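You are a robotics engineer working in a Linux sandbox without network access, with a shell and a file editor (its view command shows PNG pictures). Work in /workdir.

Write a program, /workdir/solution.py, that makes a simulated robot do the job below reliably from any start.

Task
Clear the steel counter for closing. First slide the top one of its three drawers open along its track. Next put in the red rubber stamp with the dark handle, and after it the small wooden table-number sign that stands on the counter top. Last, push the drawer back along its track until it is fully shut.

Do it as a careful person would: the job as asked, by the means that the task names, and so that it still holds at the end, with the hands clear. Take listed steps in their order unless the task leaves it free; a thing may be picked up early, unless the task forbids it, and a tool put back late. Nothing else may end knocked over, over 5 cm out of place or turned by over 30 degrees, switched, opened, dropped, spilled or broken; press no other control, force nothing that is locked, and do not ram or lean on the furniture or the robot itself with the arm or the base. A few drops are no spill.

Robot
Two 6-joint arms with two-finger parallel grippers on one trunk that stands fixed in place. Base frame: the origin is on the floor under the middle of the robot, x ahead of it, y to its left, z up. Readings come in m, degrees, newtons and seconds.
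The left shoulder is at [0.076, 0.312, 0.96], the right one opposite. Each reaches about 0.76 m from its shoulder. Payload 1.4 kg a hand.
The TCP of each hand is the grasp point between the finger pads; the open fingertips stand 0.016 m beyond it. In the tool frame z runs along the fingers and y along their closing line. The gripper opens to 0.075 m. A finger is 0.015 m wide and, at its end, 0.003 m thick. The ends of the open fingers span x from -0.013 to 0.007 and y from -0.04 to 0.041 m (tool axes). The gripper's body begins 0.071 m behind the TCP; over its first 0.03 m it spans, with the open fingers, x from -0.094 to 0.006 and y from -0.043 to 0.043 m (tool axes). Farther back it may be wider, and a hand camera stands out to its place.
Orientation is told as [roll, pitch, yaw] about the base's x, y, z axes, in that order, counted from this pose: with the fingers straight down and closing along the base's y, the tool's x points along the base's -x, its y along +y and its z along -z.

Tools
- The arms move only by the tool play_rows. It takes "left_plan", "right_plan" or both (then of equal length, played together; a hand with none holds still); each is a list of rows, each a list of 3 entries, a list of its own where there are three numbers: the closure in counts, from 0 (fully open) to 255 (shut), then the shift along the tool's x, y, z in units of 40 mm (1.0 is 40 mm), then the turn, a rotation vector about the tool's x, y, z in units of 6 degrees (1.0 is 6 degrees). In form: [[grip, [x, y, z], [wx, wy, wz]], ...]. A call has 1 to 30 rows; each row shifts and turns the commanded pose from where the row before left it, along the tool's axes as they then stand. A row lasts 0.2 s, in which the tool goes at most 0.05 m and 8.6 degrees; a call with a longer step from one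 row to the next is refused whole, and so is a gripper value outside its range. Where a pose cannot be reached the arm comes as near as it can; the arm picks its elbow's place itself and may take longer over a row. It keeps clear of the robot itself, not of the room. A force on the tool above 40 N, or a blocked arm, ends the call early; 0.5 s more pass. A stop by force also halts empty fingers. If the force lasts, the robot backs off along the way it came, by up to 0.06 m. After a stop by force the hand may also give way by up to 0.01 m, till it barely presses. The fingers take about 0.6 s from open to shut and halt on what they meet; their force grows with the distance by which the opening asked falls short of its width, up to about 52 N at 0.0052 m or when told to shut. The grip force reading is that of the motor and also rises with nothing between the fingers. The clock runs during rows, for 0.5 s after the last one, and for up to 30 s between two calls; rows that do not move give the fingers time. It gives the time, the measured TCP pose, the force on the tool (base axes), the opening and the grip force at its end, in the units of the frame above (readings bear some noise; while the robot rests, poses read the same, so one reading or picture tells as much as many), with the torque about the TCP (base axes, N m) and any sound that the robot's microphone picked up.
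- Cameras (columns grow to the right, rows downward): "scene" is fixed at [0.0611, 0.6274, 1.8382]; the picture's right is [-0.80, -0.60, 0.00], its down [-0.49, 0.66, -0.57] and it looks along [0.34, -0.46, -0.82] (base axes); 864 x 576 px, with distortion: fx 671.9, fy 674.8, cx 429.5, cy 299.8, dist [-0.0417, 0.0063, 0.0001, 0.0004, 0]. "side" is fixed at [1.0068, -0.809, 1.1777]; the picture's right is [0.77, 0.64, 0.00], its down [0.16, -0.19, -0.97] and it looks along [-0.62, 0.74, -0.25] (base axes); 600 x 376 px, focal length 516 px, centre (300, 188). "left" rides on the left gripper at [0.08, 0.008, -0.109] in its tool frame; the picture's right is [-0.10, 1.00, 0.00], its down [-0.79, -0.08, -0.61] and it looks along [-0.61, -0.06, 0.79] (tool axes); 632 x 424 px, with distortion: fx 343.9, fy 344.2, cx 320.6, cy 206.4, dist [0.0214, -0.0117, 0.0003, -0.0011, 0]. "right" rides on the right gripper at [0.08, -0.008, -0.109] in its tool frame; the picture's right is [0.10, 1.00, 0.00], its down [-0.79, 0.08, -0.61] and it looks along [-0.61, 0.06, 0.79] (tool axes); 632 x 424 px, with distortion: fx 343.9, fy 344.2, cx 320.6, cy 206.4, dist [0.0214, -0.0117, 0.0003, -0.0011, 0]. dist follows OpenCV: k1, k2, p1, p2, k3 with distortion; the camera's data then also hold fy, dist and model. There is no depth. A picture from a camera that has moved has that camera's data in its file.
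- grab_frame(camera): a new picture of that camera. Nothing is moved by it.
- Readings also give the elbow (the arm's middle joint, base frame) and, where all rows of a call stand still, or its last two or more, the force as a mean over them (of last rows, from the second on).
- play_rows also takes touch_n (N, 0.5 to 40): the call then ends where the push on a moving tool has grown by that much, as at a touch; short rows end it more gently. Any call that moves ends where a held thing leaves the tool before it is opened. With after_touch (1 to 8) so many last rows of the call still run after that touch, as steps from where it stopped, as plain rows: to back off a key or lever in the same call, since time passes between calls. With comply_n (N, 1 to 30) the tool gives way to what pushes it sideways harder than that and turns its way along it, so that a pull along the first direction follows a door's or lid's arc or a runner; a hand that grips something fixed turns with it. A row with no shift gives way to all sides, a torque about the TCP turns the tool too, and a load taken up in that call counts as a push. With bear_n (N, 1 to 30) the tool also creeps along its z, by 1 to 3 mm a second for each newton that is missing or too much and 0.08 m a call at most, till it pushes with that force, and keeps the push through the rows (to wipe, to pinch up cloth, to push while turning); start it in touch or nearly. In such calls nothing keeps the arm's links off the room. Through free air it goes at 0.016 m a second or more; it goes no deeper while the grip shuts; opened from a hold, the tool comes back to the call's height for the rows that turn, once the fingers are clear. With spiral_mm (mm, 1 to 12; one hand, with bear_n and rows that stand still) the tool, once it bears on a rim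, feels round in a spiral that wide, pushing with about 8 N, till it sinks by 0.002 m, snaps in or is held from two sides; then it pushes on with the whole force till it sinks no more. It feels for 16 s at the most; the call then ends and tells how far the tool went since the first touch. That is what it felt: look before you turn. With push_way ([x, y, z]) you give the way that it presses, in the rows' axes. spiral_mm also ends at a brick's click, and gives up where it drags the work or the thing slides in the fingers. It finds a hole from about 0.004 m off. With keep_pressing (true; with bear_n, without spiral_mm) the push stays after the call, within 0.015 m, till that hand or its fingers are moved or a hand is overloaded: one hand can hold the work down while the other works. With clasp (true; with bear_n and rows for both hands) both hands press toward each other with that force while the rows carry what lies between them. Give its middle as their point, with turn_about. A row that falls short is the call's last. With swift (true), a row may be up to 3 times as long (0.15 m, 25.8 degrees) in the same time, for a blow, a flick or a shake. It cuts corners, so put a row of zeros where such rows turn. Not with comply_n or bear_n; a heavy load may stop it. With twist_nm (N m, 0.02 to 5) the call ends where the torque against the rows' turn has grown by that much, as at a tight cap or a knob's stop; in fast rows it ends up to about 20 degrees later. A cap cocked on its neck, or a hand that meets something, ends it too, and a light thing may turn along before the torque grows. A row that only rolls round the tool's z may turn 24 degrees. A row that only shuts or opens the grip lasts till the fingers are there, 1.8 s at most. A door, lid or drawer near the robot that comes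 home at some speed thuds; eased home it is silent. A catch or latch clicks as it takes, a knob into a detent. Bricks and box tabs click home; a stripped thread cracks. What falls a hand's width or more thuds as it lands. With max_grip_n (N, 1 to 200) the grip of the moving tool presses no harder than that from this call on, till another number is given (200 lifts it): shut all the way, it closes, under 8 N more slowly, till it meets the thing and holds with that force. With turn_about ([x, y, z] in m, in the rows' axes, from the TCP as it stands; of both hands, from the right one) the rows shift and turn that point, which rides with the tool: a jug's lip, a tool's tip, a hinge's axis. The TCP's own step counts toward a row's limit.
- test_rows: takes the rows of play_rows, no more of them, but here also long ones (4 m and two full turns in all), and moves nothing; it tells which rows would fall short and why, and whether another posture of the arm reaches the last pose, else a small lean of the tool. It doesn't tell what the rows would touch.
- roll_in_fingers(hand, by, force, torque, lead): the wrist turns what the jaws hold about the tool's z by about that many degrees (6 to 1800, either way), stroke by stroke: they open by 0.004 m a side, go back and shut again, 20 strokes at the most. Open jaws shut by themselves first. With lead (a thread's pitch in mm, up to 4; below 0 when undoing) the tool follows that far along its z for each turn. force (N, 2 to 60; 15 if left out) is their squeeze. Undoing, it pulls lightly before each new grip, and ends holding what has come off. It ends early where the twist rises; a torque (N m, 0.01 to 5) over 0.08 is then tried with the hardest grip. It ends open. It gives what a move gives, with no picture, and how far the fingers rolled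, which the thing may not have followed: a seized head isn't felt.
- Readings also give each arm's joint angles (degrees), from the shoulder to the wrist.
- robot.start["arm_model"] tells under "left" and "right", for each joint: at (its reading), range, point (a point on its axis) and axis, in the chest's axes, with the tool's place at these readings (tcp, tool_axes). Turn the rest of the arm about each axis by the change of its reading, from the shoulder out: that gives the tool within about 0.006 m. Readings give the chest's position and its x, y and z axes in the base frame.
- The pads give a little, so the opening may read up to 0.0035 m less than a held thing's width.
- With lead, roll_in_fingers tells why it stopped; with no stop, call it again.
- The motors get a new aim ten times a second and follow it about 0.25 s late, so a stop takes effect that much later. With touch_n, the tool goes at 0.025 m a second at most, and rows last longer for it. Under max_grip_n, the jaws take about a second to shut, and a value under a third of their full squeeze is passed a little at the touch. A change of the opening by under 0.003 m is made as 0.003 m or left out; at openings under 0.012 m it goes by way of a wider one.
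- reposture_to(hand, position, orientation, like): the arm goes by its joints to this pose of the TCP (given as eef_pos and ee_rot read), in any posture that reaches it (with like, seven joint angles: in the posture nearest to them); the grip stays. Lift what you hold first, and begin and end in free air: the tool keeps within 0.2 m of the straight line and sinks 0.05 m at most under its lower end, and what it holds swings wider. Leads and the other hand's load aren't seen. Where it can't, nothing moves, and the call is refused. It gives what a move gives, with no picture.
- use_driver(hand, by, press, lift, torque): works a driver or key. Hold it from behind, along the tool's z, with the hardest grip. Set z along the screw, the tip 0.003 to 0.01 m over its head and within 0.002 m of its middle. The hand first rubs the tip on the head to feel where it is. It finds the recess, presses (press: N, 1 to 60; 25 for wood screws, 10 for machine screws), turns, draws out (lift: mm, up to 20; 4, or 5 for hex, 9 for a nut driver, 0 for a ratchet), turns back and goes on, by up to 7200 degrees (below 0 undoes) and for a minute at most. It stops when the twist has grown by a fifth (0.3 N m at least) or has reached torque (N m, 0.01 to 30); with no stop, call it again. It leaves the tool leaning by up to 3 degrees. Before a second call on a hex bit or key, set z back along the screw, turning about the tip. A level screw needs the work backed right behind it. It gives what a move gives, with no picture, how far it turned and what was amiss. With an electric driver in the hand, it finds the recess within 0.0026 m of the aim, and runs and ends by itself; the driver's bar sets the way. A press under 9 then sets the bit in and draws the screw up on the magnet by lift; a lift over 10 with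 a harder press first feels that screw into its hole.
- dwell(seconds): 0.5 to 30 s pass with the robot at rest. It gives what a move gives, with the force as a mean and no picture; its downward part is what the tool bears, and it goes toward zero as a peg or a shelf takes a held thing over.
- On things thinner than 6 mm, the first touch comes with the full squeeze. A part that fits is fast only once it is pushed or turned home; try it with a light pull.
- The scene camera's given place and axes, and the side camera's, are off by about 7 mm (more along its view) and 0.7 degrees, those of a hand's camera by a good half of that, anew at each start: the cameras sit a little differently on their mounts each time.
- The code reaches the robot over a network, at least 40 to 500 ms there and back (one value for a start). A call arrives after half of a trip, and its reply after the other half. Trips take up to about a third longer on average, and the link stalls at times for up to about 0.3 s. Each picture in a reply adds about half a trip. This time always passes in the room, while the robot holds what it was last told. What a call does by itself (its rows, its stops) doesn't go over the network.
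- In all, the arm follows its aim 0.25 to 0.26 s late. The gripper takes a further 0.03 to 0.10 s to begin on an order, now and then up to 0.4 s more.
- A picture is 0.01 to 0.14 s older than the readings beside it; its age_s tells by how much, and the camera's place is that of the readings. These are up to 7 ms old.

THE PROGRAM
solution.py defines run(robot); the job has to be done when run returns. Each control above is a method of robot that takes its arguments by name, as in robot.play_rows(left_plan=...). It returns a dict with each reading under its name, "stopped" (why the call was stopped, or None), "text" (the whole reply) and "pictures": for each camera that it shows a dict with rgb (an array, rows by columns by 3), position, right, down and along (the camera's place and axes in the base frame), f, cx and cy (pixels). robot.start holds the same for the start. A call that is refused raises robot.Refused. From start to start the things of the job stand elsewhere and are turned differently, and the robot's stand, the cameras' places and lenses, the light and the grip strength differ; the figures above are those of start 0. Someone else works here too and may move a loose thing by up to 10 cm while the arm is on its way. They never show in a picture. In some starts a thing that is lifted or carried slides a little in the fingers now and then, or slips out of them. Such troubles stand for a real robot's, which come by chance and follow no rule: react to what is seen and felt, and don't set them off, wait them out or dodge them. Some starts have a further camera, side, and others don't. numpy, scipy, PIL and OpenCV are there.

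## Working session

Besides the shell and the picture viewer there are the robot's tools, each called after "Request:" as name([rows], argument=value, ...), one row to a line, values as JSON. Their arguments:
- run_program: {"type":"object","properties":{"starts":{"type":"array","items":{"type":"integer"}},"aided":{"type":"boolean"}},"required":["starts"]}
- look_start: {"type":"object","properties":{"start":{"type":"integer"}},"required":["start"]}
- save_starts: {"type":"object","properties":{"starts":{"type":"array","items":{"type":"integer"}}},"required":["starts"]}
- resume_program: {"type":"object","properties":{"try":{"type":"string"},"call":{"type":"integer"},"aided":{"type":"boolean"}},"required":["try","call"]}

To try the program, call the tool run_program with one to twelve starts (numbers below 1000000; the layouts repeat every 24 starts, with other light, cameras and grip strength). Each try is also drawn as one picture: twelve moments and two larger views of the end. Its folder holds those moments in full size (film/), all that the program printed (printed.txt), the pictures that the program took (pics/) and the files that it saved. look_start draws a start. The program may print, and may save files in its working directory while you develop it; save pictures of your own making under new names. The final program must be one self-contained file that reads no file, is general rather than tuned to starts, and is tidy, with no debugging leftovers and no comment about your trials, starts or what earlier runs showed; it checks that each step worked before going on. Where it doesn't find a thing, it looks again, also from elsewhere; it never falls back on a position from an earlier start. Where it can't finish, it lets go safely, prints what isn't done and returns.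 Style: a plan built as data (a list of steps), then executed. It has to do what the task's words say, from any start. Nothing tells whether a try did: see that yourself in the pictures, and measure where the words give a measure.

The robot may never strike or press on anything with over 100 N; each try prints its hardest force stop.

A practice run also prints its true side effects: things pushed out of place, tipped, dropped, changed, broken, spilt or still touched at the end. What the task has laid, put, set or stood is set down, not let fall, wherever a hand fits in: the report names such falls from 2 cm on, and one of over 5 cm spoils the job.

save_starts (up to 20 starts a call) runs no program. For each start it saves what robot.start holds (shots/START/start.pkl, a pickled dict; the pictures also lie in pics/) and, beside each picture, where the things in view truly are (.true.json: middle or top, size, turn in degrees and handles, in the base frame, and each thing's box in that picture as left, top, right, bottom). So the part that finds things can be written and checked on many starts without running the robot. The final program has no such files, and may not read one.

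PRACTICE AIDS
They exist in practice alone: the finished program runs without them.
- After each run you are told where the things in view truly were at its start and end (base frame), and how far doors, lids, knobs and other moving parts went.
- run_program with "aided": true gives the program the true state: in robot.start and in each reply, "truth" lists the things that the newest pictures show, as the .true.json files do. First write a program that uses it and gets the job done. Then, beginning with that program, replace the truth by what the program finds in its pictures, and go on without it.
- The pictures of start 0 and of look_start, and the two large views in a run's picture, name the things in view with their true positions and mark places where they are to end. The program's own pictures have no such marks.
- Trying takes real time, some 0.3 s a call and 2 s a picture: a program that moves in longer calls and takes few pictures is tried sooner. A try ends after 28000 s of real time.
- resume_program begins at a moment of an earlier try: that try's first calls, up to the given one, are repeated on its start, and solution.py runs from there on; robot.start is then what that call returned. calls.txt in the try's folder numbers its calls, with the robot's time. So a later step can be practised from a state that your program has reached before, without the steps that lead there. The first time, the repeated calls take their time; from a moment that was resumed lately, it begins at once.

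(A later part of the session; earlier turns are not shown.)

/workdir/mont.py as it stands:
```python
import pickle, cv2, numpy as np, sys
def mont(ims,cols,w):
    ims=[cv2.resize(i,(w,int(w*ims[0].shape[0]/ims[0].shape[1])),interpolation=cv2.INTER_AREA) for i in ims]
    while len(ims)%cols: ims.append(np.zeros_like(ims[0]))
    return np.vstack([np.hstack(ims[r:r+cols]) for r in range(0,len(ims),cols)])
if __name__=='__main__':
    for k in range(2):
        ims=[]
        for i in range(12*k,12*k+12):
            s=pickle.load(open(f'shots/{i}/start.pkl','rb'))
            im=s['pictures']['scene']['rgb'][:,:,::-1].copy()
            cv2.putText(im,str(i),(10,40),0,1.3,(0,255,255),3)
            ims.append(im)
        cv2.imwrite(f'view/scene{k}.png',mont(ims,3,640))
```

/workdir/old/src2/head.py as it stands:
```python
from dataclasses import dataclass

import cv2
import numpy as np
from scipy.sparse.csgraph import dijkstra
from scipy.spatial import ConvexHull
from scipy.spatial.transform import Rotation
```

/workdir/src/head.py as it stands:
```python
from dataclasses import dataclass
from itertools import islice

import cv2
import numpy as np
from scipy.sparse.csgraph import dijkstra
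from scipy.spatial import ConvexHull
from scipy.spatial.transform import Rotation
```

```bash
cd /workdir && cat src/i_plan.py
```

```text
# ---------------------------------------------------------------- choosing poses
# A grade is 1 where there is ample room, 0 where a pose is just possible and below 0 where it isn't.

BAR_OPENING = 0.042  # the jaws' opening on the way onto the handle and off it
BAR_DEPTH = 0.003  # how far the grasp point goes past the middle of the bar
BAR_STANDOFF, FAR_STANDOFF, NEAR_STANDOFF = 0.055, 0.11, 0.05
SPARE_TO_TAKE, SPARE_TO_LEAVE = 0.036, 0.02  # how much wider than a thing the jaws open
CARRY_LEVEL, HOVER = TOP + 0.04, 0.022
DOWNWARD = np.array([[0.0, 1, 0], [1, 0, 0], [0, 0, -1]])  # fingers down, closing along x


def weakest(*grades):
    """Joins grades so that the worst one counts most."""
    grades = np.minimum(np.array(np.broadcast_arrays(*grades)), 1.0)
    return grades.min(0) - 0.15 * (1 - grades.mean(0))


def grade_stop(hand, T, opening, solids, touched=lambda solid: False):
    """Grades of tool poses; the fingertips may come near the solids that are to be touched."""
    spheres, q = hand_spheres(opening), hand.arm.solve(T)
    tips, rest = spheres[spheres[:, 2] > -0.02], spheres[spheres[:, 2] <= -0.02]
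    return [(hand.arm.room(q) - MARGIN / 2) / 0.25, (hand.arm.clearance(q, rest, solids) - 0.004) / 0.025,
            (gap_to([s for s in solids if not touched(s)] + [PLATE], apply(T, tips[:, :3]), tips[:, 3]) - 0.003) / 0.015]


def bar_grips(x):
    """Tool poses in the drawer's frame from rows of [dip, slant, place on the bar, side]."""
    dip, slant, place, side = x.T
    along = np.stack([np.sin(slant) * np.cos(dip), np.cos(slant) * np.cos(dip), -np.sin(dip)], -1)
    closing = unit(np.cross(along, [1, 0, 0])) * np.where(side < 0, -1, 1)[:, None]
    at = np.stack([place, 0 * place, 0 * place + BAR_Z], -1)
    return pose(tool_axes(along, closing), at + BAR_DEPTH * along)


def plan_bar_grip(hand, counter, start, end):
    """The grade and the tool pose (drawer's frame) for sliding the drawer from start to end."""
    stops = [(start, BAR_STANDOFF), (start, 0), ((start + end) / 2, 0), (end, 0), (end, BAR_STANDOFF)]

    def grade(x):
        grades = [(0.062 - np.abs(x[:, 2])) / 0.035, (1.0 - np.abs(x[:, 1])) / 0.55, (1.25 - np.abs(x[:, 0])) / 0.6]
        for slid, back in stops:
            drawer = drawer_frame(counter, slid)
            solids = counter_boxes(counter) + other_handles(counter) + drawer_boxes(drawer)[:1]
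            grades += grade_stop(hand, drawer @ backed(bar_grips(x), back), BAR_OPENING, solids, lambda solid: True)
        return weakest(*grades)

    seeds = RNG.uniform([-0.2, -0.9, -0.055, -1], [1.2, 0.9, 0.055, 1], (600, 4))
    best, grades = climb(grade, seeds, [0.15, 0.15, 0.01, 0], rounds=6, keep=12)
    return grades[0], bar_grips(best)[0]


def plan_look(hand, target, side, distance, solids, leeway=0.5):
    """The grade and the tool pose for seeing a target from about one side and distance."""
    base = tool_axes(-np.asarray(side), np.cross(side, [0.3, 0.5, 0.1]))

    def poses(x):
        sight = base @ rotm(x[:, :3] * [1, 1, 0]) @ rot(2, x[:, 2])
        R = sight @ tool_axes(GAZE, [0, 1, 0]).T
        return pose(R, target - sight[:, :, 2] * (distance * (1 + x[:, 3:])) - R @ EYE)

    def grade(x):
        T = poses(x)
        q, eye = hand.arm.solve(T), place_of(T, EYE)
        ray = eye[:, None] + (target - eye)[:, None] * np.linspace(0, 1 - 0.06 / distance, 12)[:, None]
        off = norm(x[:, :2]) / leeway + np.abs(x[:, 3]) / 0.5
        return weakest((hand.arm.room(q) - MARGIN) / 0.15, gap_to(solids, ray) / 0.02 + 0.3, 1 - 0.4 * off,
                       (hand.arm.clearance(q, hand.shape(), solids) - 0.02) / 0.03) - 0.03 * norm(q - hand.posture)

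    seeds = RNG.uniform([-leeway, -leeway, -np.pi, -0.3], [leeway, leeway, np.pi, 0.4], (800, 4))
    best, grades = climb(grade, seeds, [0.15, 0.15, 0.3, 0.08], rounds=5, keep=10)
    return grades[0], poses(best)[0]


class Transfer:
    """A way for one hand to take a thing by one hold and to set it down on a level in the drawer.

    It is chosen as [bearing of the jaws, tilt] at the thing and [u, v, bearing, tuck] in the drawer,
    where tuck is how far the thing goes in along the floor.
    """

    STEPS = np.array([0.15, 0.1, 0.015, 0.015, 0.2, 0.01])

    def __init__(self, room, hand, thing, hold, level, spared):
        self.room, self.hand, self.thing, self.hold, self.level = room, hand, thing, hold, level
        self.spared = spared  # points in the drawer that the next thing will need, or None
        self.choice, self.grade = np.zeros(6), -np.inf
        self.rest = self.in_hand = None  # once it is held: how it rested, and its pose in the tool's frame
        self.taken_from = None

    def grasps(self, x):
        """Tool poses on the thing, its poses once the jaws have squared it, and how far askew the jaws come."""
        thing, R = self.thing, rot(2, x[:, 0]) @ DOWNWARD @ rot(1, x[:, 1])
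        point = place_of(thing.pose, self.hold.point)
        normal = unit((R[..., 1] @ thing.pose[:3, :3] * self.hold.axes) @ thing.pose[:3, :3].T + 1e-9)
        squared = nudge(np.outer(x[:, 0] - bearing_of(normal), [0, 0, 0, 0, 0, 1]), point) @ thing.pose
        at = point + max(0, thing.level + 0.022 - point[2]) * UP + 0.003 * R[..., 0]
        return pose(R, at), squared, np.arccos(np.clip(dot(normal, R[..., 1]), -1, 1)) + np.abs(normal[:, 2])

    def carried(self, x):
        if self.in_hand is not None:
            return self.rest[None], self.in_hand[None]
        grasp, squared, _ = self.grasps(x)
        return shifted(squared, -self.thing.level * UP), inverse(grasp) @ squared

    def ways_in(self, x):
        """Tool poses above the drawer, low in it, over the spot and on the spot."""
        drawer, (rest, in_hand) = self.room.belief.drawer, self.carried(x)
        grip = rest @ inverse(in_hand)
        grip = pose(rot(2, -bearing_of(grip[:, :, 1])) @ grip[:, :3, :3], grip[:, :3, 3] * UP)
        spot, out = drawer @ level_pose(x[:, 2:5], self.level) @ grip, np.maximum(x[:, 5:], 0) * turned(drawer, OUTWARD)
        return [shifted(spot, s) for s in (out + (CARRY_LEVEL - self.level) * UP, out + HOVER * UP, HOVER * UP, 0)]

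    def grade_grasp(self, x, solids):
        grasp, _, askew = self.grasps(x)
        opening, level = self.hold.opening(SPARE_TO_TAKE), self.thing.level
        spheres = hand_spheres(opening)
        own_gap = gap_to(self.thing.solids(), apply(grasp, spheres[:, :3]), spheres[:, 3])
        grades = [self.hold.merit, (own_gap + 0.003) / 0.008, 1.2 * (1 - askew / self.hold.leeway),
                  (1.35 - np.abs(x[:, 1])) / 0.9]
        for T in (backed(grasp, FAR_STANDOFF), grasp, shifted(grasp, (CARRY_LEVEL - level) * UP)):
            grades += grade_stop(self.hand, T, opening, solids, lambda solid: solid.top < level + 0.002)
        return grades

    def grade_way_in(self, x, solids):
        def bears(solid):
            return solid.top < self.level + 0.002

        above, low, _, spot = self.ways_in(x)
        in_hand, drawer = self.carried(x)[1], self.room.belief.drawer
        grades = [1 - np.abs(x[:, 5]) / 0.15, (HALF_INSIDE - np.abs(x[:, 2])) / 0.03, (x[:, 3] - INSIDE_V[0]) / 0.03]
        for T in (shifted(low, 0.06 * UP), shifted(low, 0.12 * UP), low, spot):
            skin = apply(T @ in_hand, self.thing.shape.skin)
            grades.append((gap_to([s for s in solids if not bears(s)], skin) - 0.002) / 0.02)
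        for T in (above, shifted(low, 0.09 * UP), low, spot, backed(spot, NEAR_STANDOFF)):
            grades += grade_stop(self.hand, T, self.hold.opening(SPARE_TO_LEAVE), solids, bears)
        if self.level > FLOOR:
            overhang = self.room.contents.pens(drawer).distance(skin * [1, 1, 0]).max(1)
            grades.append((0.012 - overhang) / 0.015)
        return grades

    def grades(self, x, solids):
        value = weakest(*self.grade_way_in(x, solids), *(self.grade_grasp(x, solids) if self.in_hand is None else []))
        worth = 1.0 if self.level == FLOOR else 0.3
        if self.spared is not None:
            worth *= 0.3 + 0.7 * np.minimum(norm(x[:, None, 2:4] - self.spared[:, :2]).min(1) / 0.08, 1)
        return np.minimum(value, value * worth)

    def choose(self, to_beat=-0.3):
        """Searches the whole range, unless no grasp has a grade above to_beat."""
        solids = self.room.solids(self.hand, but=self.thing)
        grasps = grid(np.radians(np.arange(0, 360, 10)), np.radians(np.arange(-70, 71, 10)))
        if self.in_hand is None:
            grades = weakest(*self.grade_grasp(grasps, solids))
            if grades.max() < to_beat:
                return
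            grasps = grasps[grades > min(grades.max() - 0.2, 0.1)]
        spots = RNG.uniform([-HALF_INSIDE, INSIDE_V[0], 0, -0.03],
                            [HALF_INSIDE, self.room.belief.slid + 0.04, 2 * np.pi, 0.05], (20000, 4))
        seeds = np.c_[grasps[RNG.integers(len(grasps), size=len(spots))], spots]
        above, _, _, spot = self.ways_in(seeds)
        reach = np.minimum(*(self.hand.arm.room(self.hand.arm.solve(T)) for T in (above, spot)))
        bare = gap_to([s for s in solids if s.top > self.level + 0.002], spot[:, None, :3, 3] * [1, 1, 0] + self.level * UP)
        promise = np.minimum(np.minimum(reach / 0.12, bare / 0.025), 1) + 0.1 * RNG.random(len(seeds))
        pool, values = climb(lambda x: self.grades(x, solids), seeds[np.argsort(-promise)[:900]], self.STEPS, 14, 10)
        self.choice, self.grade = pool[0], values[0]

    def adjust(self):
        """Fits the choice to what has been seen since, changing it as little as will do."""
        solids, old = self.room.solids(self.hand, but=self.thing), self.choice
        seeds = old + RNG.normal(size=(80, 6)) * self.STEPS * np.linspace(0, 1, 80)[:, None]
        pool, _ = climb(lambda x: self.grades(x, solids) - 0.04 * norm((x - old) / self.STEPS), seeds, self.STEPS / 3, 3, 8)
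        self.choice, self.grade = pool[0], self.grades(pool[:1], solids)[0]

    def take(self):
        """Notes that the jaws have closed on the thing."""
        squared, tool = self.grasps(self.choice[None])[1][0], self.hand.now
        aside = (place_of(squared, self.hold.point) - tool[:3, 3]) @ tool[:3, 1]
        self.rest, self.taken_from = shifted(squared, -self.thing.level * UP), self.thing.level
        self.hold_at(inverse(tool) @ shifted(squared, -aside * tool[:3, 1]))
        self.thing.level = self.hand.way_out = None

    def hold_at(self, in_hand):
        skin = apply(in_hand, self.thing.shape.skin)
        self.in_hand, self.hand.load = in_hand, np.c_[skin, np.full(len(skin), 0.002)]

    @property
    def grasp(self):
        return self.grasps(self.choice[None])[0][0]

    @property
    def way_in(self):
        return [T[0] for T in self.ways_in(self.choice[None])]

    def needed_room(self):
        """Points of the thing and of the low parts of the hand at the spot, in the drawer's frame."""
        skin = apply(self.carried(self.choice[None])[1][0], self.thing.shape.skin)
        points = np.vstack([skin, hand_spheres(self.hold.opening(SPARE_TO_LEAVE))[:, :3]])
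        points = apply(inverse(self.room.belief.drawer) @ self.way_in[-1], points)
        return points[points[:, 2] < FLOOR + 0.11]


def plan_transfer(room, thing, spared=None):
    """The best transfer of a thing: onto bare floor, or onto the pens where no hand gets at the floor."""
    best = None
    for level in (FLOOR, PEN_TOP):
        for hold in thing.holds:
            for hand in room.hands.values():
                to_beat = max(best.grade, -0.3) if best else -0.3
                transfer = Transfer(room, hand, thing, hold, level, spared)
                transfer.choose(to_beat if level == FLOOR else to_beat / 0.3)
                if best is None or transfer.grade > best.grade:
                    best = transfer
    return best
```

```bash
cd /workdir && cat src/k_job.py dbg.py
```

```text
# ---------------------------------------------------------------- the steps

WIDE_OPEN = 0.40
THING_GRIP, BAR_GRIP = 30, 200  # newtons


def nearest_hand(room, point):
    return min(room.hands.values(), key=lambda hand: norm(point - hand.arm.base))


def find_counter(room):
    """Finds the counter in the fixed pictures and confirms it from near by."""
    if room.belief:
        for hand in room.hands.values():
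            room.park(hand)
    for place in counter_candidates([room.take_picture(name)[0] for name in room.fixed])[:3]:
        room.belief = Belief(place)
        for name in room.fixed + list(room.hands):
            room.look(name)
        counter = room.belief.counter
        hand = nearest_hand(room, place_of(counter, [0, -0.4, BAR_Z]))
        views = [room.look_at(hand, place_of(counter, [0, FRONT, BAR_Z - 0.02]), turned(counter, side), distance)
                 for side, distance in (([0, -1, 0.35], 0.36), ([-0.4, -1, 0.6], 0.3))]
        if np.mean([view.quality for view in views if view] or [0]) > 0.23:
            return
    raise Setback("the counter isn't found")


def take_handle(room, goal):
    """Grips the top drawer's handle in a way that lets it slide to the goal; gives the hand and its grip."""
    belief = room.belief
    plans = [(*plan_bar_grip(hand, belief.counter, belief.slid, goal), hand) for hand in room.hands.values()]
    grade, grip, hand = max(plans, key=lambda plan: plan[0])
    if grade < -0.1:
        raise Setback("no hand reaches the handle all the way")
    room.park(room.other(hand))
    hand.travel(belief.drawer @ backed(grip, BAR_STANDOFF), room.solids(hand), BAR_OPENING)
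    room.look(hand.name)
    hand.settle(belief.drawer @ backed(grip, BAR_STANDOFF))
    hand.reach(belief.drawer @ grip)
    hand.set_grip(0, max_grip_n=BAR_GRIP)
    check_handle(hand)
    return hand


def check_handle(hand):
    if abs(hand.opening - BAR_WIDTH) > 0.004:
        raise Setback("the handle isn't between the fingers")


def slide(room, hand, goal, step):
    """Moves the held drawer toward a goal; tells why the move ended early, or None."""
    belief, before = room.belief, hand.now[:3, 3]
    outward = turned(belief.counter, OUTWARD)
    why = hand.line(shifted(hand.now, (goal - belief.slid) * outward), step)
    held = abs(hand.opening - BAR_WIDTH) < 0.004
    belief.set_slid(np.clip(belief.slid + (hand.now[:3, 3] - before) @ outward, 0, TRAVEL), 0.005 if held else 0.08)
    check_handle(hand)
    return why


def leave_handle(room, hand):
    hand.ease(turned(room.belief.counter, OUTWARD))
    hand.withdraw()
    room.look(hand.name)


def open_drawer(room):
    belief = room.belief
    goal = min(WIDE_OPEN, free_travel(belief.counter, 0.007))
    hand = take_handle(room, goal)
    for short, step in ((0.01, 0.015), (0.0, 0.005), (0.0, 0.005)):
        if goal - belief.slid > 0.003:
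            slide(room, hand, goal - short, step)
    leave_handle(room, hand)
    outward = turned(belief.counter, OUTWARD)
    for v, slant in ((-0.1, 0.3), (0.02, 1.0)):
        room.look_at(hand, place_of(belief.drawer, [-0.03, belief.slid + v, ROLL_TOP]), UP + slant * outward, 0.32)
    if belief.slid < goal - 0.03:
        raise Setback("the drawer hasn't come out far enough")


def viewpoints(room, places, distance):
    """Surveys one picture after another: the fixed ones, then places (counter's frame) by hand from several sides."""
    for hand in room.hands.values():
        room.park(hand)
    for name in room.fixed:
        yield room.survey(name)
    for swing in (0, 0.9, -0.9):
        for place in places:
            target = place_of(room.belief.counter, place)
            for hand in sorted(room.hands.values(), key=lambda hand: norm(target - hand.arm.base)):
                room.park(room.other(hand))
                view = room.look_at(hand, target, UP + 0.6 * rot(2, swing) @ unit((hand.arm.base - target) * [1, 1, 0]), distance)
                if view:
                    yield view
                    break


def find_thing(room, thing):
    places = [[-0.1, 0.15, TOP + 0.04], [0.05, 0.2, TOP + 0.04], [-0.1, 0.32, TOP + 0.04]]
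    places += [[-0.05, -0.08, ROLL_TOP]] * thing.may_lie
    if thing.pose is not None:
        places.insert(0, place_of(inverse(room.belief.counter), thing.centre))
    if not any(thing in view.things for view in viewpoints(room, places, 0.32)):
        thing.may_lie, thing.level = True, None
        raise Setback(f"the {thing.name} isn't in sight")


def choose_transfer(room, thing, later):
    """Plans a transfer that spares the room which a later thing needs; looks further into the drawer if there is none."""
    views = viewpoints(room, [[u, -0.03, ROLL_TOP] for u in (-0.1, 0.08)], 0.28)
    for _ in range(3):
        spared = None
        if later and later.level == TOP:
            thing.level = None
            spared = plan_transfer(room, later).needed_room()
            thing.level = TOP
        transfer = plan_transfer(room, thing, spared)
        if transfer.grade > 0:
            return transfer
        list(islice(views, 4))
    raise Setback(f"no hand can take the {thing.name} to a free place in the drawer")


def pick_up(room, transfer):
    """Closes in on the thing in stages, with a look at each, then grips and lifts it."""
    hand, thing, hold = transfer.hand, transfer.thing, transfer.hold
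    room.park(room.other(hand))
    before = thing.centre
    room.look_at(hand, before, UP + 0.5 * unit((hand.arm.base - before) * [1, 1, 0]), 0.28)
    if norm(thing.centre - before) > 0.03:
        raise Setback(f"the {thing.name} has moved")
    transfer.adjust()
    hand.travel(backed(transfer.grasp, FAR_STANDOFF), room.solids(hand), hold.opening(SPARE_TO_TAKE))
    for standoff, allowed in ((NEAR_STANDOFF, 0.03), (0.0, 0.012)):
        before = thing.centre
        if thing not in room.survey(hand.name).things or norm(thing.centre - before) > allowed:
            raise Setback(f"the {thing.name} isn't where it was")
        transfer.adjust()
        if transfer.grade < -0.1:
            raise Setback(f"there is no room round the {thing.name}")
        hand.reach(backed(transfer.grasp, standoff))
    hand.set_grip(0, max_grip_n=THING_GRIP)
    if not hold.width - 0.008 < hand.opening < hold.width + 0.004:
        raise Setback(f"the fingers have missed the {thing.name}")
    transfer.take()
    room.transfer = transfer
    hand.line(shifted(hand.now, (CARRY_LEVEL - transfer.taken_from) * UP), 0.01)
    check_load(room)


def check_load(room):
    """Makes sure that the thing is still held, and sees how it sits in the fingers."""
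    transfer = room.transfer
    hand, thing = transfer.hand, transfer.thing
    if hand.opening < 0.005:
        room.transfer, thing.may_lie = None, True
        hand.load = hand.load[:0]
        raise Setback(f"the {thing.name} has slipped out of the fingers")
    view = room.look(hand.name)
    spreads = np.array([0.005, 0.001, 0.005, 0.03, 0.12, 0.05])
    T, match = thing.shape.fit(view, lambda x: hand.now @ nudge(x) @ transfer.in_hand,
                               RNG.normal(size=(500, 6)) * spreads * 1.5 * RNG.random((500, 1)), spreads * 300, spreads)
    if match > 0.3:
        transfer.hold_at(inverse(hand.now) @ T)


def set_down(room):
    """Carries the held thing over the drawer, lowers it onto its spot and lets go."""
    transfer = room.transfer
    hand, thing = transfer.hand, transfer.thing
    lowest = apply(hand.now, hand.load[:, :3])[:, 2].min()
    if lowest < TOP:
        hand.line(shifted(hand.now, (CARRY_LEVEL - lowest) * UP), 0.01)
    for stage in range(3):
        transfer.adjust()
        if transfer.grade < 0:
            transfer.choose()
        above, low, hover, spot = transfer.way_in
        if stage == 0:
            why = hand.travel(above, room.solids(hand), may_stop=True)
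        elif stage == 1:
            why = hand.settle(above, 0.004) or hand.line(low, 0.015)
        else:
            why = hand.settle(low, 0.003) or hand.line(hover, 0.006) or hand.settle(hover)
        if why or stage < 2:
            check_load(room)
        if why:
            raise Setback(f"the {thing.name} was stopped on its way: {why}")
    hand.line(shifted(spot, -0.003 * UP), 0.005)
    if hand.now[2, 3] > spot[2, 3] + 0.012:
        raise Setback(f"the {thing.name} doesn't get down")
    let_go(room, transfer.level)
    if thing not in room.survey(hand.name).things:
        thing.may_lie = True
        find_thing(room, thing)


def let_go(room, level):
    transfer, room.transfer = room.transfer, None
    hand, thing = transfer.hand, transfer.thing
    thing.pose, thing.level, thing.last_level = hand.now @ transfer.in_hand, level, level
    hand.load, hand.way_out = hand.load[:0], transfer.hold.opening(SPARE_TO_LEAVE)
    hand.withdraw()


def put_in(room, name, later=None):
    thing = room.things[name]
    if not room.transfer:
        find_thing(room, thing)
        if thing.level == TOP:
            pick_up(room, choose_transfer(room, thing, room.things.get(later)))
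    if room.transfer:
        set_down(room)
    if thing.level == TOP or apply(thing.pose, thing.shape.vertices)[:, 2].max() > UNDERSIDE:
        raise Setback(f"the {name} isn't inside the drawer")


def shut_drawer(room):
    """Eases the drawer home and presses on till it goes no further."""
    belief = room.belief
    hand = take_handle(room, 0.0)
    if belief.slid > 0.04:
        slide(room, hand, 0.03, 0.012)
    slide(room, hand, 0.0, 0.004)
    inward, still = -turned(belief.counter, OUTWARD), 0
    for _ in range(12):
        before = hand.now[:3, 3]
        why = slide(room, hand, belief.slid - 0.004, 0.004)
        still = still + 1 if (hand.now[:3, 3] - before) @ inward < 0.0015 else 0
        if why or still == 3:
            break
    leave_handle(room, hand)
    counter = belief.counter
    room.look_at(hand, place_of(counter, [-0.1, FRONT, BAR_Z]), turned(counter, [-0.6, -1, 0.6]), 0.25)
    if belief.slid > 0.004:
        raise Setback("the drawer still stands open")


def clear_hands(room):
    for hand in room.hands.values():
        room.park(hand)


# ---------------------------------------------------------------- the plan

@dataclass
class Step:
    title: str
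    action: callable
    arguments: tuple = ()
    attempts: int = 3


PLAN = [
    Step("find the counter", find_counter, attempts=2),
    Step("slide the top drawer open", open_drawer),
    Step("put the stamp into the drawer", put_in, ("stamp", "sign"), attempts=7),
    Step("put the sign into the drawer", put_in, ("sign",), attempts=7),
    Step("push the drawer shut", shut_drawer),
    Step("draw the hands clear", clear_hands),
]


def carry_out(room, step):
    """Tries a step till it has worked or its attempts are used up; tells whether it has worked."""
    for _ in range(step.attempts):
        try:
            step.action(room, *step.arguments)
            return True
        except (Setback, room.robot.Refused) as setback:
            print(f"{step.title}: {setback}")
            for hand in room.hands.values():
                hand.withdraw()
    return False


def run(robot):
    room = Room(robot)
    for done, step in enumerate(PLAN):
        if not carry_out(room, step):
            print("Not done: " + "; ".join(left.title for left in PLAN[done:]) + ".")
            return
    print("The stamp and the sign are in the top drawer, and it is shut.")


# ---- development instrumentation (not part of the final program)
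import pickle, time, traceback
np.set_printoptions(precision=4,suppress=True,linewidth=200)
_LOG=[]; _S={'truth':{},'n':0,'t':0}
class Rec:
    def __init__(s,robot):
        s.r=robot; s.start=robot.start; s.Refused=robot.Refused; _LOG.append(('start',{},robot.start)); s.note(robot.start)
    def note(s,o):
        for t in o.get('truth',[]) or []: _S['truth'][t['name']]=t
        if 'time' in o: _S['t']=o['time']; _S['last']=o
    def __getattr__(s,n):
        f=getattr(s.r,n)
        def g(**k):
            o=f(**k); _S['n']+=1; _LOG.append((n,k,o)); s.note(o)
            if o.get('stopped') or 'out of reach' in o.get('text','') or 'sound' in o.get('text','').lower() or 'heard' in o.get('text','').lower(): _p('  !!',o.get('stopped'),'|',o['text'][:300].replace('\n',' '))
            return o
        return g
def _p(*a): print('[%d %.0fs]'%(_S['n'],_S['t']),*a)
def _wrap(owner,name,after):
    f=owner[name] if isinstance(owner,dict) else getattr(owner,name)
    def g(*a,**k):
        r=f(*a,**k); after(r,*a,**k); return r
    if isinstance(owner,dict): owner[name]=g
    else: setattr(owner,name,g)
_VIEWS=[]
def _look(view,room,name):
    B=room.belief; t=_S['truth'].get('top counter drawer'); e=''
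    if t: e='bar err %s slid err %.1f'%(((place_of(B.drawer,[0,0,BAR_Z])-t['handles'][0])*1e3).round(1),(B.slid-t['now'])*1e3)
    _p('look',name,'q %.2f slid %.4f'%(view.quality,B.slid),e)
    _VIEWS.append(dict(k=len(_LOG)-1,c=name,pose=view.pose,hidden=np.packbits(view.hidden),q=view.quality,counter=B.counter,slid=B.slid,things={},tool=room.hands[name].now if name in room.hands else None))
_wrap(Room,'look',_look)
_TN={'stamp':'paid stamp','sign':'table number'}
def _terr(name,T,sh):
    t=_S['truth'].get(_TN[name])
    return 'err %s yaw %.0f tilt %s'%(((place_of(T,sh.middle)-t['centre'])*1e3).round(0),(np.degrees(bearing_of(T[:3,0]))-t['yaw']+90)%180-90,t.get('tilt')) if t else ''
def _spot(r,room,view,thing):
    if r:
        _p('   sees',thing.name,'m %.2f'%thing.shape.match(view,thing.pose[None],.0008)[0],thing.centre,'upright' if thing.pose[2,2]>.9 else 'LYING',_terr(thing.name,thing.pose,thing.shape)); _VIEWS[-1]['things'][thing.name]=thing.pose
_wrap(Room,'spot',_spot)
def _desc(T):
    c=T.choice; return '%s %s level %.3f h%d g %.2f tilt %3.0f spot (%4.0f,%3.0f) tuck %2.0f'%(T.thing.name,T.hand.name,T.level,T.thing.holds.index(T.hold),T.grade,np.degrees(c[1]),c[2]*1e3,c[3]*1e3,max(0,c[5])*1e3)
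_wrap(globals(),'plan_transfer',lambda r,*a:_p('plan',_desc(r)))
_wrap(Transfer,'adjust',lambda r,T:_p('adjust',_desc(T)))
_wrap(globals(),'plan_bar_grip',lambda r,h,*a:_p('bar grip',h.name,'%.2f'%r[0]))
def _held(r,T,ih):
    P=T.hand.now@ih; _p('   held',T.thing.name,'open %.4f'%T.hand.opening,'point',(place_of(ih,T.hold.point)*1e3).round(1),'lean %.1f'%np.degrees(np.arccos(min(1,P[2,2]))),_terr(T.thing.name,P,T.thing.shape))
    if _VIEWS[-1]['k']==len(_LOG)-1: _VIEWS[-1]['things'][T.thing.name]=P
_wrap(Transfer,'hold_at',_held)
def _slide(r,room,hand,goal,step):
    t=_S['truth'].get('top counter drawer'); o=turned(room.belief.counter,OUTWARD)
    _p('slide to %.4f: slid %.4f lag %s force %s'%(goal,room.belief.slid,(hand.lag@room.belief.counter[:3,:3]*1e3).round(1),(np.array(_S['last'][hand.name+'_ft_force'])@room.belief.counter[:3,:3]).round(1)),t and t['now'])
_wrap(globals(),'slide',_slide)
_wrap(Hand,'reach',lambda r,h,g:_p('reach miss',((g[:3,3]-h.now[:3,3])*1e3).round(1)))
_wrap(Hand,'set_grip',lambda r,h,o,**k:_p('grip',h.name,o,'->',h.opening))
def _letgo(room,level,f=let_go):
    T=room.transfer; P=T.hand.now@T.in_hand; _p('let go: lowest %.4f lag %s force %s'%(apply(P,T.thing.shape.vertices)[:,2].min(),(T.hand.lag*1e3).round(1),_S['last'][T.hand.name+'_ft_force']),_terr(T.thing.name,P,T.thing.shape)); f(room,level)
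let_go=_letgo
_run=run
def run(robot):
    t=time.process_time()
    try: _run(Rec(robot))
    except Exception: traceback.print_exc(file=__import__('sys').stdout)
    finally:
        _p('cpu %.0f'%(time.process_time()-t)); pickle.dump(_LOG,open('log.pkl','wb')); pickle.dump(_VIEWS,open('views.pkl','wb'))
```

```bash
cd /workdir && ls runs/ runs/006_start0 runs/006_start0/pics && cat runs/006_start0/printed.txt && cat lib.py && cat t14.py
```

```text
runs/:
003_start1
004_start11
004_start14
004_start16
004_start3
005_start1
005_start11
005_start12
005_start5
006_start0

runs/006_start0:
calls.txt
film
film.png
log.pkl
pics
printed.txt
solution.py
views.pkl

runs/006_start0/pics:
000_left.json
000_left.png
000_right.json
000_right.png
000_scene.json
000_scene.png
000_side.json
000_side.png
001_scene.json
001_scene.png
002_side.json
002_side.png
003_scene.json
003_scene.png
004_side.json
004_side.png
005_left.json
005_left.png
006_right.json
006_right.png
009_right.json
009_right.png
011_right.json
011_right.png
017_right.json
017_right.png
030_right.json
030_right.png
034_right.json
034_right.png
036_right.json
036_right.png
040_scene.json
040_scene.png
043_left.json
043_left.png
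047_left.json
047_left.png
051_scene.json
051_scene.png
054_left.json
054_left.png
058_left.json
058_left.png
062_scene.json
062_scene.png
065_left.json
065_left.png
068_left.json
068_left.png
074_left.json
074_left.png
080_scene.json
080_scene.png
083_left.json
083_left.png
086_left.json
086_left.png
090_left.json
090_left.png
096_left.json
096_left.png
098_left.json
098_left.png
102_left.json
102_left.png
110_left.json
110_left.png
115_scene.json
115_scene.png
116_scene.json
116_scene.png
118_left.json
118_left.png
122_left.json
122_left.png
125_left.json
125_left.png
130_left.json
130_left.png
132_left.json
132_left.png
134_left.json
134_left.png
144_left.json
144_left.png
149_scene.json
149_scene.png
152_right.json
152_right.png
172_right.json
172_right.png
175_right.json
175_right.png
[3 0s] look scene q 0.23 slid 0.0000 bar err [-1.8  3.8  0. ] slid err 0.0
[4 0s] look side q 0.37 slid 0.0000 bar err [3.4 5.2 0. ] slid err 0.0
[5 0s] look left q 0.38 slid 0.0000 bar err [4.1 5.4 0. ] slid err 0.0
[6 0s] look right q 0.32 slid 0.0000 bar err [3.8 4.3 0. ] slid err 0.0
[8 12s] look right q 0.34 slid 0.0000 bar err [2.8 4.5 0. ] slid err 0.0
[10 15s] look right q 0.33 slid -0.0000 bar err [1.8 3.8 0. ] slid err -0.0
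[10 15s] bar grip left -1.05
[10 15s] bar grip right 1.00
[13 25s] grip right 0.042 -> 0.0421
[14 25s] look right q 0.27 slid -0.0000 bar err [2.1 3.8 0. ] slid err -0.0
[17 31s] reach miss [-0.7  0.1  0.5]
[18 32s] grip right 0 -> 0.0109
[19 38s] slide to 0.3900: slid 0.3761 lag [  0.9 -15.6  -3.1] force [-6.1  7.7  1.9] 0.3688
[20 40s] slide to 0.4000: slid 0.3983 lag [  1.3 -17.3  -3.1] force [-6.7  7.6  2. ] 0.3908
[22 42s] grip right 0.0421 -> 0.0417
[24 44s] look right q 0.19 slid 0.3945 bar err [4.3 0.5 0. ] slid err 3.7
[26 55s] grip right 0.075 -> 0.0749
[27 55s] look right q 0.40 slid 0.3947 bar err [4.6 0.5 0. ] slid err 3.9
[29 58s] look right q 0.38 slid 0.3944 bar err [4.5 0.2 0. ] slid err 3.6
[29 58s]    sees stamp m 0.41 [0.5894 0.2798 0.9155] upright err [ 2.  7. -1.] yaw 8 tilt 0
[32 68s] look scene q 0.33 slid 0.3925 bar err [4.7 1.6 0. ] slid err 1.7
[32 68s]    sees sign m 0.65 [0.5082 0.2549 0.9207] upright err [ 5. -1. -0.] yaw -0 tilt 0
[32 68s]    sees stamp m 0.60 [0.5908 0.2731 0.9161] upright err [4. 0. 0.] yaw 2 tilt 0
[32 68s] plan sign left level 0.713 h0 g 1.00 tilt -24 spot (-119,300) tuck  0
[32 68s] plan stamp left level 0.713 h0 g 0.50 tilt -44 spot (  35,341) tuck  0
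[34 80s] look left q 0.00 slid 0.3925 bar err [4.7 1.6 0. ] slid err 1.7
[34 80s]    sees sign m 0.50 [0.5095 0.2548 0.9206] upright err [ 6. -1. -0.] yaw 0 tilt 0
[34 80s]    sees stamp m 0.48 [0.597  0.2729 0.9156] upright err [10. -0. -0.] yaw 2 tilt 0
[34 80s] adjust stamp left level 0.713 h0 g 0.49 tilt -44 spot (  36,341) tuck  0
[36 87s] grip left 0.066 -> 0.0659
[37 87s] look left q 0.33 slid 0.3927 bar err [4.5 0.7 0. ] slid err 1.9
put the stamp into the drawer: the stamp isn't where it was
[39 96s] grip left 0.075 -> 0.0749
[40 96s] look scene q 0.33 slid 0.3927 bar err [4.6 0.6 0. ] slid err 1.9
[40 96s]    sees sign m 0.65 [0.5078 0.2544 0.9207] upright err [ 5. -2. -0.] yaw -0 tilt 0
[40 96s]    sees stamp m 0.60 [0.5909 0.2722 0.9151] upright err [ 4. -1. -1.] yaw 2 tilt 0
[40 96s] plan sign left level 0.713 h0 g 1.00 tilt -22 spot (-122,309) tuck  0
[40 96s] plan stamp left level 0.713 h0 g 0.64 tilt -44 spot ( -35,219) tuck  0
[42 107s] look left q 0.00 slid 0.3927 bar err [4.6 0.6 0. ] slid err 1.9
[42 107s]    sees sign m 0.55 [0.5078 0.2561 0.9209] upright err [ 5.  0. -0.] yaw 0 tilt 0
[42 107s]    sees stamp m 0.51 [0.5937 0.2745 0.9158] upright err [ 7.  2. -0.] yaw -0 tilt 0
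[42 107s] adjust stamp left level 0.713 h0 g 0.66 tilt -43 spot ( -37,219) tuck  0
[44 113s] grip left 0.066 -> 0.0659
[45 113s] look left q 0.28 slid 0.3927 bar err [4.6 0.5 0. ] slid err 1.9
put the stamp into the drawer: the stamp isn't where it was
[47 122s] grip left 0.075 -> 0.0749
[48 122s] look scene q 0.33 slid 0.3928 bar err [4.7 0.4 0. ] slid err 2.0
[48 122s]    sees sign m 0.65 [0.5076 0.2546 0.9213] upright err [ 5. -1.  0.] yaw -0 tilt 0
[48 122s]    sees stamp m 0.61 [0.59   0.2727 0.9165] upright err [ 3. -0.  1.] yaw 2 tilt 0
[48 122s] plan sign left level 0.713 h0 g 1.00 tilt -21 spot (-123,325) tuck  0
[48 122s] plan stamp left level 0.713 h0 g 0.67 tilt -33 spot (-109,231) tuck  0
[50 133s] look left q 0.00 slid 0.3928 bar err [4.7 0.4 0. ] slid err 2.0
[50 133s]    sees sign m 0.53 [0.507  0.2555 0.9221] upright err [ 4. -0.  1.] yaw 0 tilt 0
[50 133s]    sees stamp m 0.50 [0.5939 0.2736 0.9139] upright err [ 7.  1. -2.] yaw 1 tilt 0
[50 133s] adjust stamp left level 0.713 h0 g 0.64 tilt -33 spot (-110,229) tuck  0
[52 139s] grip left 0.066 -> 0.0659
[53 139s] look left q 0.36 slid 0.3928 bar err [4.6 0.4 0. ] slid err 2.0
[53 139s]    sees stamp m 0.40 [0.5907 0.2734 0.9154] upright err [ 4.  0. -1.] yaw 2 tilt 0
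[53 139s] adjust stamp left level 0.713 h0 g 0.66 tilt -33 spot (-109,228) tuck  0
[57 147s] reach miss [ 0.6 -0.   2.4]
[58 147s] look left q 0.32 slid 0.3928 bar err [4.7 0.4 0. ] slid err 2.0
put the stamp into the drawer: the stamp isn't where it was
[59 149s] grip left 0.0659 -> 0.0659
[62 157s] grip left 0.075 -> 0.0749
[63 157s] look scene q 0.33 slid 0.3929 bar err [4.7 0.2 0. ] slid err 2.1
[63 157s]    sees sign m 0.65 [0.5077 0.2545 0.9211] upright err [ 5. -1.  0.] yaw -0 tilt 0
[63 157s]    sees stamp m 0.60 [0.591  0.2723 0.9151] upright err [ 4. -1. -1.] yaw 2 tilt 0
[63 157s] plan sign left level 0.713 h0 g 1.00 tilt -22 spot (-121,320) tuck  0
[63 157s] plan stamp left level 0.713 h0 g 0.60 tilt -30 spot (-111,233) tuck  0
[65 170s] look left q 0.33 slid 0.3929 bar err [4.8 0.1 0. ] slid err 2.1
[65 170s]    sees sign m 0.52 [0.505  0.2555 0.9191] upright err [ 2. -0. -2.] yaw 1 tilt 0
[65 170s]    sees stamp m 0.49 [0.5903 0.2731 0.9129] upright err [ 3.  0. -3.] yaw -0 tilt 0
[65 170s] adjust stamp left level 0.713 h0 g 0.57 tilt -30 spot (-111,233) tuck  0
[67 177s] grip left 0.066 -> 0.0659
[68 177s] look left q 0.36 slid 0.3930 bar err [4.9 0.2 0. ] slid err 2.2
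[68 177s]    sees stamp m 0.49 [0.5926 0.2728 0.913 ] upright err [ 6. -0. -3.] yaw -0 tilt 0
[68 177s] adjust stamp left level 0.713 h0 g 0.58 tilt -30 spot (-111,232) tuck  0
[70 182s] reach miss [-0.8 -0.1  1.7]
[71 182s] look left q 0.37 slid 0.3931 bar err [4.8 0.2 0. ] slid err 2.3
[71 182s]    sees stamp m 0.46 [0.5905 0.2743 0.9155] upright err [ 3.  1. -0.] yaw -0 tilt 0
[71 182s] adjust stamp left level 0.713 h0 g 0.62 tilt -31 spot (-110,230) tuck  0
[73 187s] reach miss [-0.5  0.1  0.3]
[74 190s] grip left 0 -> 0.0281
[74 190s]    held stamp open 0.0281 point [-5.4  0.  -3.5] lean 0.0 err [ 3.  1. -1.] yaw -1 tilt 2
[76 192s] look left q 0.36 slid 0.3931 bar err [4.7 0.2 0. ] slid err 2.3
[76 192s]    held stamp open 0.0281 point [-7.1 -0.3 -3.9] lean 1.7 err [ 4.  2. -1.] yaw -1 tilt 2
[76 192s] adjust stamp left level 0.713 h0 g 0.57 tilt -32 spot (-112,224) tuck  0
[78 198s] look left q 0.30 slid 0.3940 bar err [ 4.5 -0.7  0. ] slid err 3.2
[78 198s]    held stamp open 0.0281 point [-9.3  0.1 -2.9] lean 1.8 err [10. -0.  1.] yaw -1 tilt 2
[78 198s] adjust stamp left level 0.713 h0 g 0.52 tilt -31 spot (-112,224) tuck  0
[81 204s] look left q 0.00 slid 0.3940 bar err [ 4.5 -0.7  0. ] slid err 3.2
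[81 204s] adjust stamp left level 0.713 h0 g 0.53 tilt -31 spot (-112,224) tuck  0
[86 212s] let go: lowest 0.7192 lag [ 0.3  1.6 -7.6] force [0.2, -0.4, 0.9] err [10. -2. -1.] yaw -1 tilt 4
[87 213s] grip left 0.05 -> 0.0499
[89 215s] look left q 0.24 slid 0.3938 bar err [ 4.2 -0.2  0. ] slid err 3.0
[92 228s] grip left 0.075 -> 0.0749
[93 228s] look scene q 0.33 slid 0.3938 bar err [ 4.2 -0.3  0. ] slid err 3.0
[93 228s]    sees sign m 0.65 [0.5055 0.255  0.9213] upright err [ 3. -1.  0.] yaw 0 tilt 0
[93 228s]    sees stamp m 0.66 [ 0.448  -0.0899  0.7489] upright err [ 6. -5. -0.] yaw 0 tilt 0
[94 228s] look scene q 0.33 slid 0.3939 bar err [ 4.2 -0.4  0. ] slid err 3.1
[94 228s]    sees sign m 0.65 [0.5061 0.2551 0.9208] upright err [ 3. -1. -0.] yaw 0 tilt 0
[94 228s]    sees stamp m 0.66 [ 0.448  -0.0905  0.7488] upright err [ 6. -5. -0.] yaw 3 tilt 0
[94 228s] plan sign left level 0.713 h0 g 1.00 tilt -23 spot (-120,322) tuck  0
[96 240s] look left q 0.34 slid 0.3940 bar err [ 4.3 -0.3  0. ] slid err 3.2
[96 240s]    sees sign m 0.53 [0.5058 0.2531 0.9197] upright err [ 3. -3. -1.] yaw -0 tilt 0
[96 240s] adjust sign left level 0.713 h0 g 1.00 tilt -23 spot (-120,322) tuck  0
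[98 247s] grip left 0.0485 -> 0.0484
[99 247s] look left q 0.38 slid 0.3939 bar err [ 4.3 -0.3  0. ] slid err 3.1
[99 247s]    sees sign m 0.49 [0.5063 0.2548 0.9195] upright err [ 3. -1. -2.] yaw 1 tilt 0
[99 247s] adjust sign left level 0.713 h0 g 1.00 tilt -23 spot (-120,322) tuck  0
[101 254s] reach miss [ 0.4  0.  -0.2]
[102 254s] look left q 0.37 slid 0.3938 bar err [ 4.3 -0.3  0. ] slid err 3.0
[102 254s]    sees sign m 0.54 [0.5061 0.255  0.9198] upright err [ 3. -1. -1.] yaw 1 tilt 0
[102 254s] adjust sign left level 0.713 h0 g 1.00 tilt -23 spot (-120,322) tuck  0
[103 257s] reach miss [-0.4  0.5 -0.7]
[104 260s] grip left 0 -> 0.0133
[104 260s]    held sign open 0.0133 point [-3.7  0.  -2.9] lean 0.0 err [ 3.  0. -2.] yaw 1 tilt 0
[106 261s] look left q 0.37 slid 0.3937 bar err [ 4.3 -0.2  0. ] slid err 2.9
[106 261s]    held sign open 0.0133 point [-4.8 -0.6 -3.3] lean 1.5 err [ 3. -1. -1.] yaw 1 tilt 0
[106 261s] adjust sign left level 0.713 h0 g 0.96 tilt -24 spot (-119,322) tuck  1
[108 266s] look left q 0.30 slid 0.3938 bar err [ 4.3 -0.4  0. ] slid err 3.0
[108 266s]    held sign open 0.0133 point [-3.9 -0.4 -1.4] lean 2.0 err [ 8. -1. -3.] yaw 1 tilt 1
[108 266s] adjust sign left level 0.713 h0 g 1.00 tilt -23 spot (-121,322) tuck  0
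[110 271s] look left q 0.18 slid 0.3938 bar err [ 4.3 -0.4  0. ] slid err 3.0
[110 271s] adjust sign left level 0.713 h0 g 1.00 tilt -23 spot (-121,322) tuck  0
[116 279s] let go: lowest 0.7158 lag [ 1.3  1.8 -5. ] force [-0.4, 0.4, 1.6] err [ 8. -1. -4.] yaw 1 tilt 1
[117 280s] grip left 0.0325 -> 0.0324
[119 282s] look left q 0.31 slid 0.3940 bar err [ 4.7 -0.9  0. ] slid err 3.2
[119 282s]    sees stamp m 0.40 [ 0.4516 -0.091   0.749 ] upright err [10. -6.  0.] yaw -4 tilt 0
[122 300s] grip left 0.075 -> 0.0745
[123 300s] look scene q 0.32 slid 0.3941 bar err [ 4.7 -1.   0. ] slid err 3.3
[123 300s]    sees sign m 0.46 [0.4366 0.005  0.7543] upright err [ 5. -4.  0.] yaw -1 tilt 0
[123 300s]    sees stamp m 0.66 [ 0.4481 -0.0905  0.7491] upright err [ 6. -6.  0.] yaw 1 tilt 0
[123 300s] bar grip left -1.07
[123 300s] bar grip right 1.00
[125 310s] grip right 0.042 -> 0.0417
[126 310s] look right q 0.25 slid 0.3933 bar err [4.3 0.1 0. ] slid err 2.5
[133 320s] reach miss [ 0.5 -0.4 -2.1]
[134 321s] grip right 0 -> 0.0109
[136 328s] slide to 0.0300: slid 0.0348 lag [-3.1  7.3 -7.1] force [-7.5 -6.4  4.2] 0.0357
[137 331s]   !! None | time: 331.1 left_eef_pos: [0.1361, 0.5154, 1.0415] left_ee_rot: [0.2, -2.2, 69.9] left_ft_force: [0.8, 1.5, 0.4] left_wrist_torque: [0.03, 0.03, 0.01] left_opening: 0.0745 left_grasp_force: 0.0 left_joint angles: [-70.3, -0.4, 0.0, 90.6, 87.7, 90.2, -0.4] left_elbow: [0.066, 0.317, 1.2239] right_eef
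[137 331s] slide to 0.0000: slid 0.0000 lag [-3.2  5.9 -8. ] force [-10.2  -6.5   4.9] -0.0
[138 332s] slide to -0.0040: slid 0.0000 lag [-3.4  9.7 -8. ] force [-11.8 -10.5   6.2] -0.0
[139 334s] slide to -0.0040: slid 0.0000 lag [-3.4 13.5 -8. ] force [-12.3 -12.2   6.2] -0.0
[140 335s] slide to -0.0040: slid 0.0000 lag [-3.5 17.3 -8. ] force [-14.6 -14.2   7.5] -0.0
[142 338s] grip right 0.0417 -> 0.0417
[144 340s] look right q 0.28 slid -0.0011 bar err [1.4 3.7 0. ] slid err -1.2
[146 344s] grip right 0.075 -> 0.0749
[147 344s] look right q 0.31 slid -0.0007 bar err [1.4 3.4 0. ] slid err -0.8
The stamp and the sign are in the top drawer, and it is shut.
[148 352s] cpu 99
import glob as _g
for _f in ['/workdir/src/head.py']+sorted(_g.glob('/workdir/src/?_*.py')): exec(compile(open(_f).read(),_f,'exec'))
from dev import load,pickle,cframe
from mont import mont
import time,sys
np.set_printoptions(precision=4,suppress=True,linewidth=200)
class FakeRobot:
    def __init__(s,st): s.start=st
def true_counter(th):
    o,R=cframe(th); return pose(R,o)
def shots(run,cams=('left','right')):
    L=pickle.load(open(f'/workdir/runs/{run}/log.pkl','rb')); out=[]; last=None
    for k,(n,a,o) in enumerate(L):
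        if 'time' in o: last=o
        for c,p in o.get('pictures',{}).items():
            if c in cams: out.append(dict(k=k,cam=c,p=p,reply=last,truth={t['name']:t for t in o.get('truth',[])},start=L[0][2],run=run))
    return out
def bright(rgb,g=.6): return (255*(rgb/255.)**g).astype('u1')[:,:,::-1].copy()
def draw_pts(im,v,pts,col=(0,255,0)):
    for p,d in zip(*v.project(pts)):
        if d>0.01 and abs(p).max()<3000: cv2.circle(im,tuple(np.rint(p).astype(int).tolist()),1,col,-1)
    return im
def run_truth(run):
    i=int(run.split('start')[1]); return load(i%24)[1]
def slid_of(s,S):
    c=[x for x in S if x['k']<=s['k'] and 'top counter drawer' in x['truth']]
    t=s['truth'] if 'top counter drawer' in s['truth'] else {t['name']:t for t in s['reply'].get('truth',[])}
    return t['top counter drawer']['now'] if 'top counter drawer' in t else c[-1]['truth']['top counter drawer']['now']
def tool_pose(reply,name): return pose(Rotation.from_euler("xyz", reply[name + "_ee_rot"], degrees=True).as_matrix() @ np.diag([-1,1,-1]), reply[name + "_eef_pos"])
def xyyaw(C): return np.r_[C[:2,3],np.arctan2(C[1,0],C[0,0])]
def fixed_view(s,c,hands):
    v=View(s['pictures'][c])
    for h in hands: v.hide_spheres(*h.arm.spheres(h.posture,h.shape()))
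    return v
from lib import *
def fake_room(i,shift=0,seed=0,gap=.007):
    s,th=load(i); R=Room(FakeRobot(s)); C=true_counter(th); R.belief=Belief(xyyaw(C)); R.belief.set_slid(min(.40,free_travel(C,gap)),.001)
    c=R.contents; U,W=np.meshgrid(PLAN_U,PLAN_V,indexing='ij')
    c.top_seen[:]=W<R.belief.slid+.0165+.08; c.floor_seen[:]=W<R.belief.slid+.0165+.12
    for u in(.031,.113):
        for v in(.105,.182,.26): c.cores|=np.hypot(U-u,W-v)<.005
    c.blue|=(U>-.165)&(U<-.035)&(W>.078)&(W<.184)
    rng=np.random.default_rng(seed*100+i)
    for k,n in(('stamp','paid stamp'),('sign','table number')):
        t=R.things[k]; t.pose=level_pose(np.r_[th[n]['centre'][:2],np.radians(th[n]['yaw'])],TOP); t.level=TOP
    if shift:
        for t in R.things.values():
            while True:
                a=rng.uniform(0,6.28); P=shifted(t.pose,shift*np.array([np.cos(a),np.sin(a),0])); l=place_of(inverse(C),P[:3,3])
                if l[0]>END+.03 and l[1]>EDGE+.03 and all(norm(P[:3,3]-o.pose[:3,3])>.075 for o in R.things.values() if o is not t): break
            t.pose=P@pose(rot(2,rng.uniform(-.5,.5)))
    for n,h in R.hands.items(): h.posture=np.radians([70 if n=='left' else -70,0,0,88,0,0])
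    return R
def desc(T):
    c=T.choice; return ('PEN ' if T.level>FLOOR else '')+'%s h%d g %.2f tilt %3.0f spot (%4.0f,%3.0f) tuck %2.0f'%(T.hand.name[0],T.thing.holds.index(T.hold),T.grade,np.degrees(c[1]),c[2]*1e3,c[3]*1e3,max(0,c[5])*1e3)
if __name__=='__main__':
    shift=float(sys.argv[1])
    for i in eval(sys.argv[2]):
        R=fake_room(i,shift); st,sg=R.things['stamp'],R.things['sign']; t=time.time()
        st.level=None; A=plan_transfer(R,sg); st.level=TOP
        B=plan_transfer(R,st,A.needed_room())
        st.pose=B.way_in[-1]@B.carried(B.choice[None])[1][0]; st.level=FLOOR
        D=plan_transfer(R,sg)
        print('%2d slid %.3f %4.1fs'%(i,R.belief.slid,time.time()-t),desc(A),'| stamp',desc(B),'| sign',desc(D),flush=True)
```

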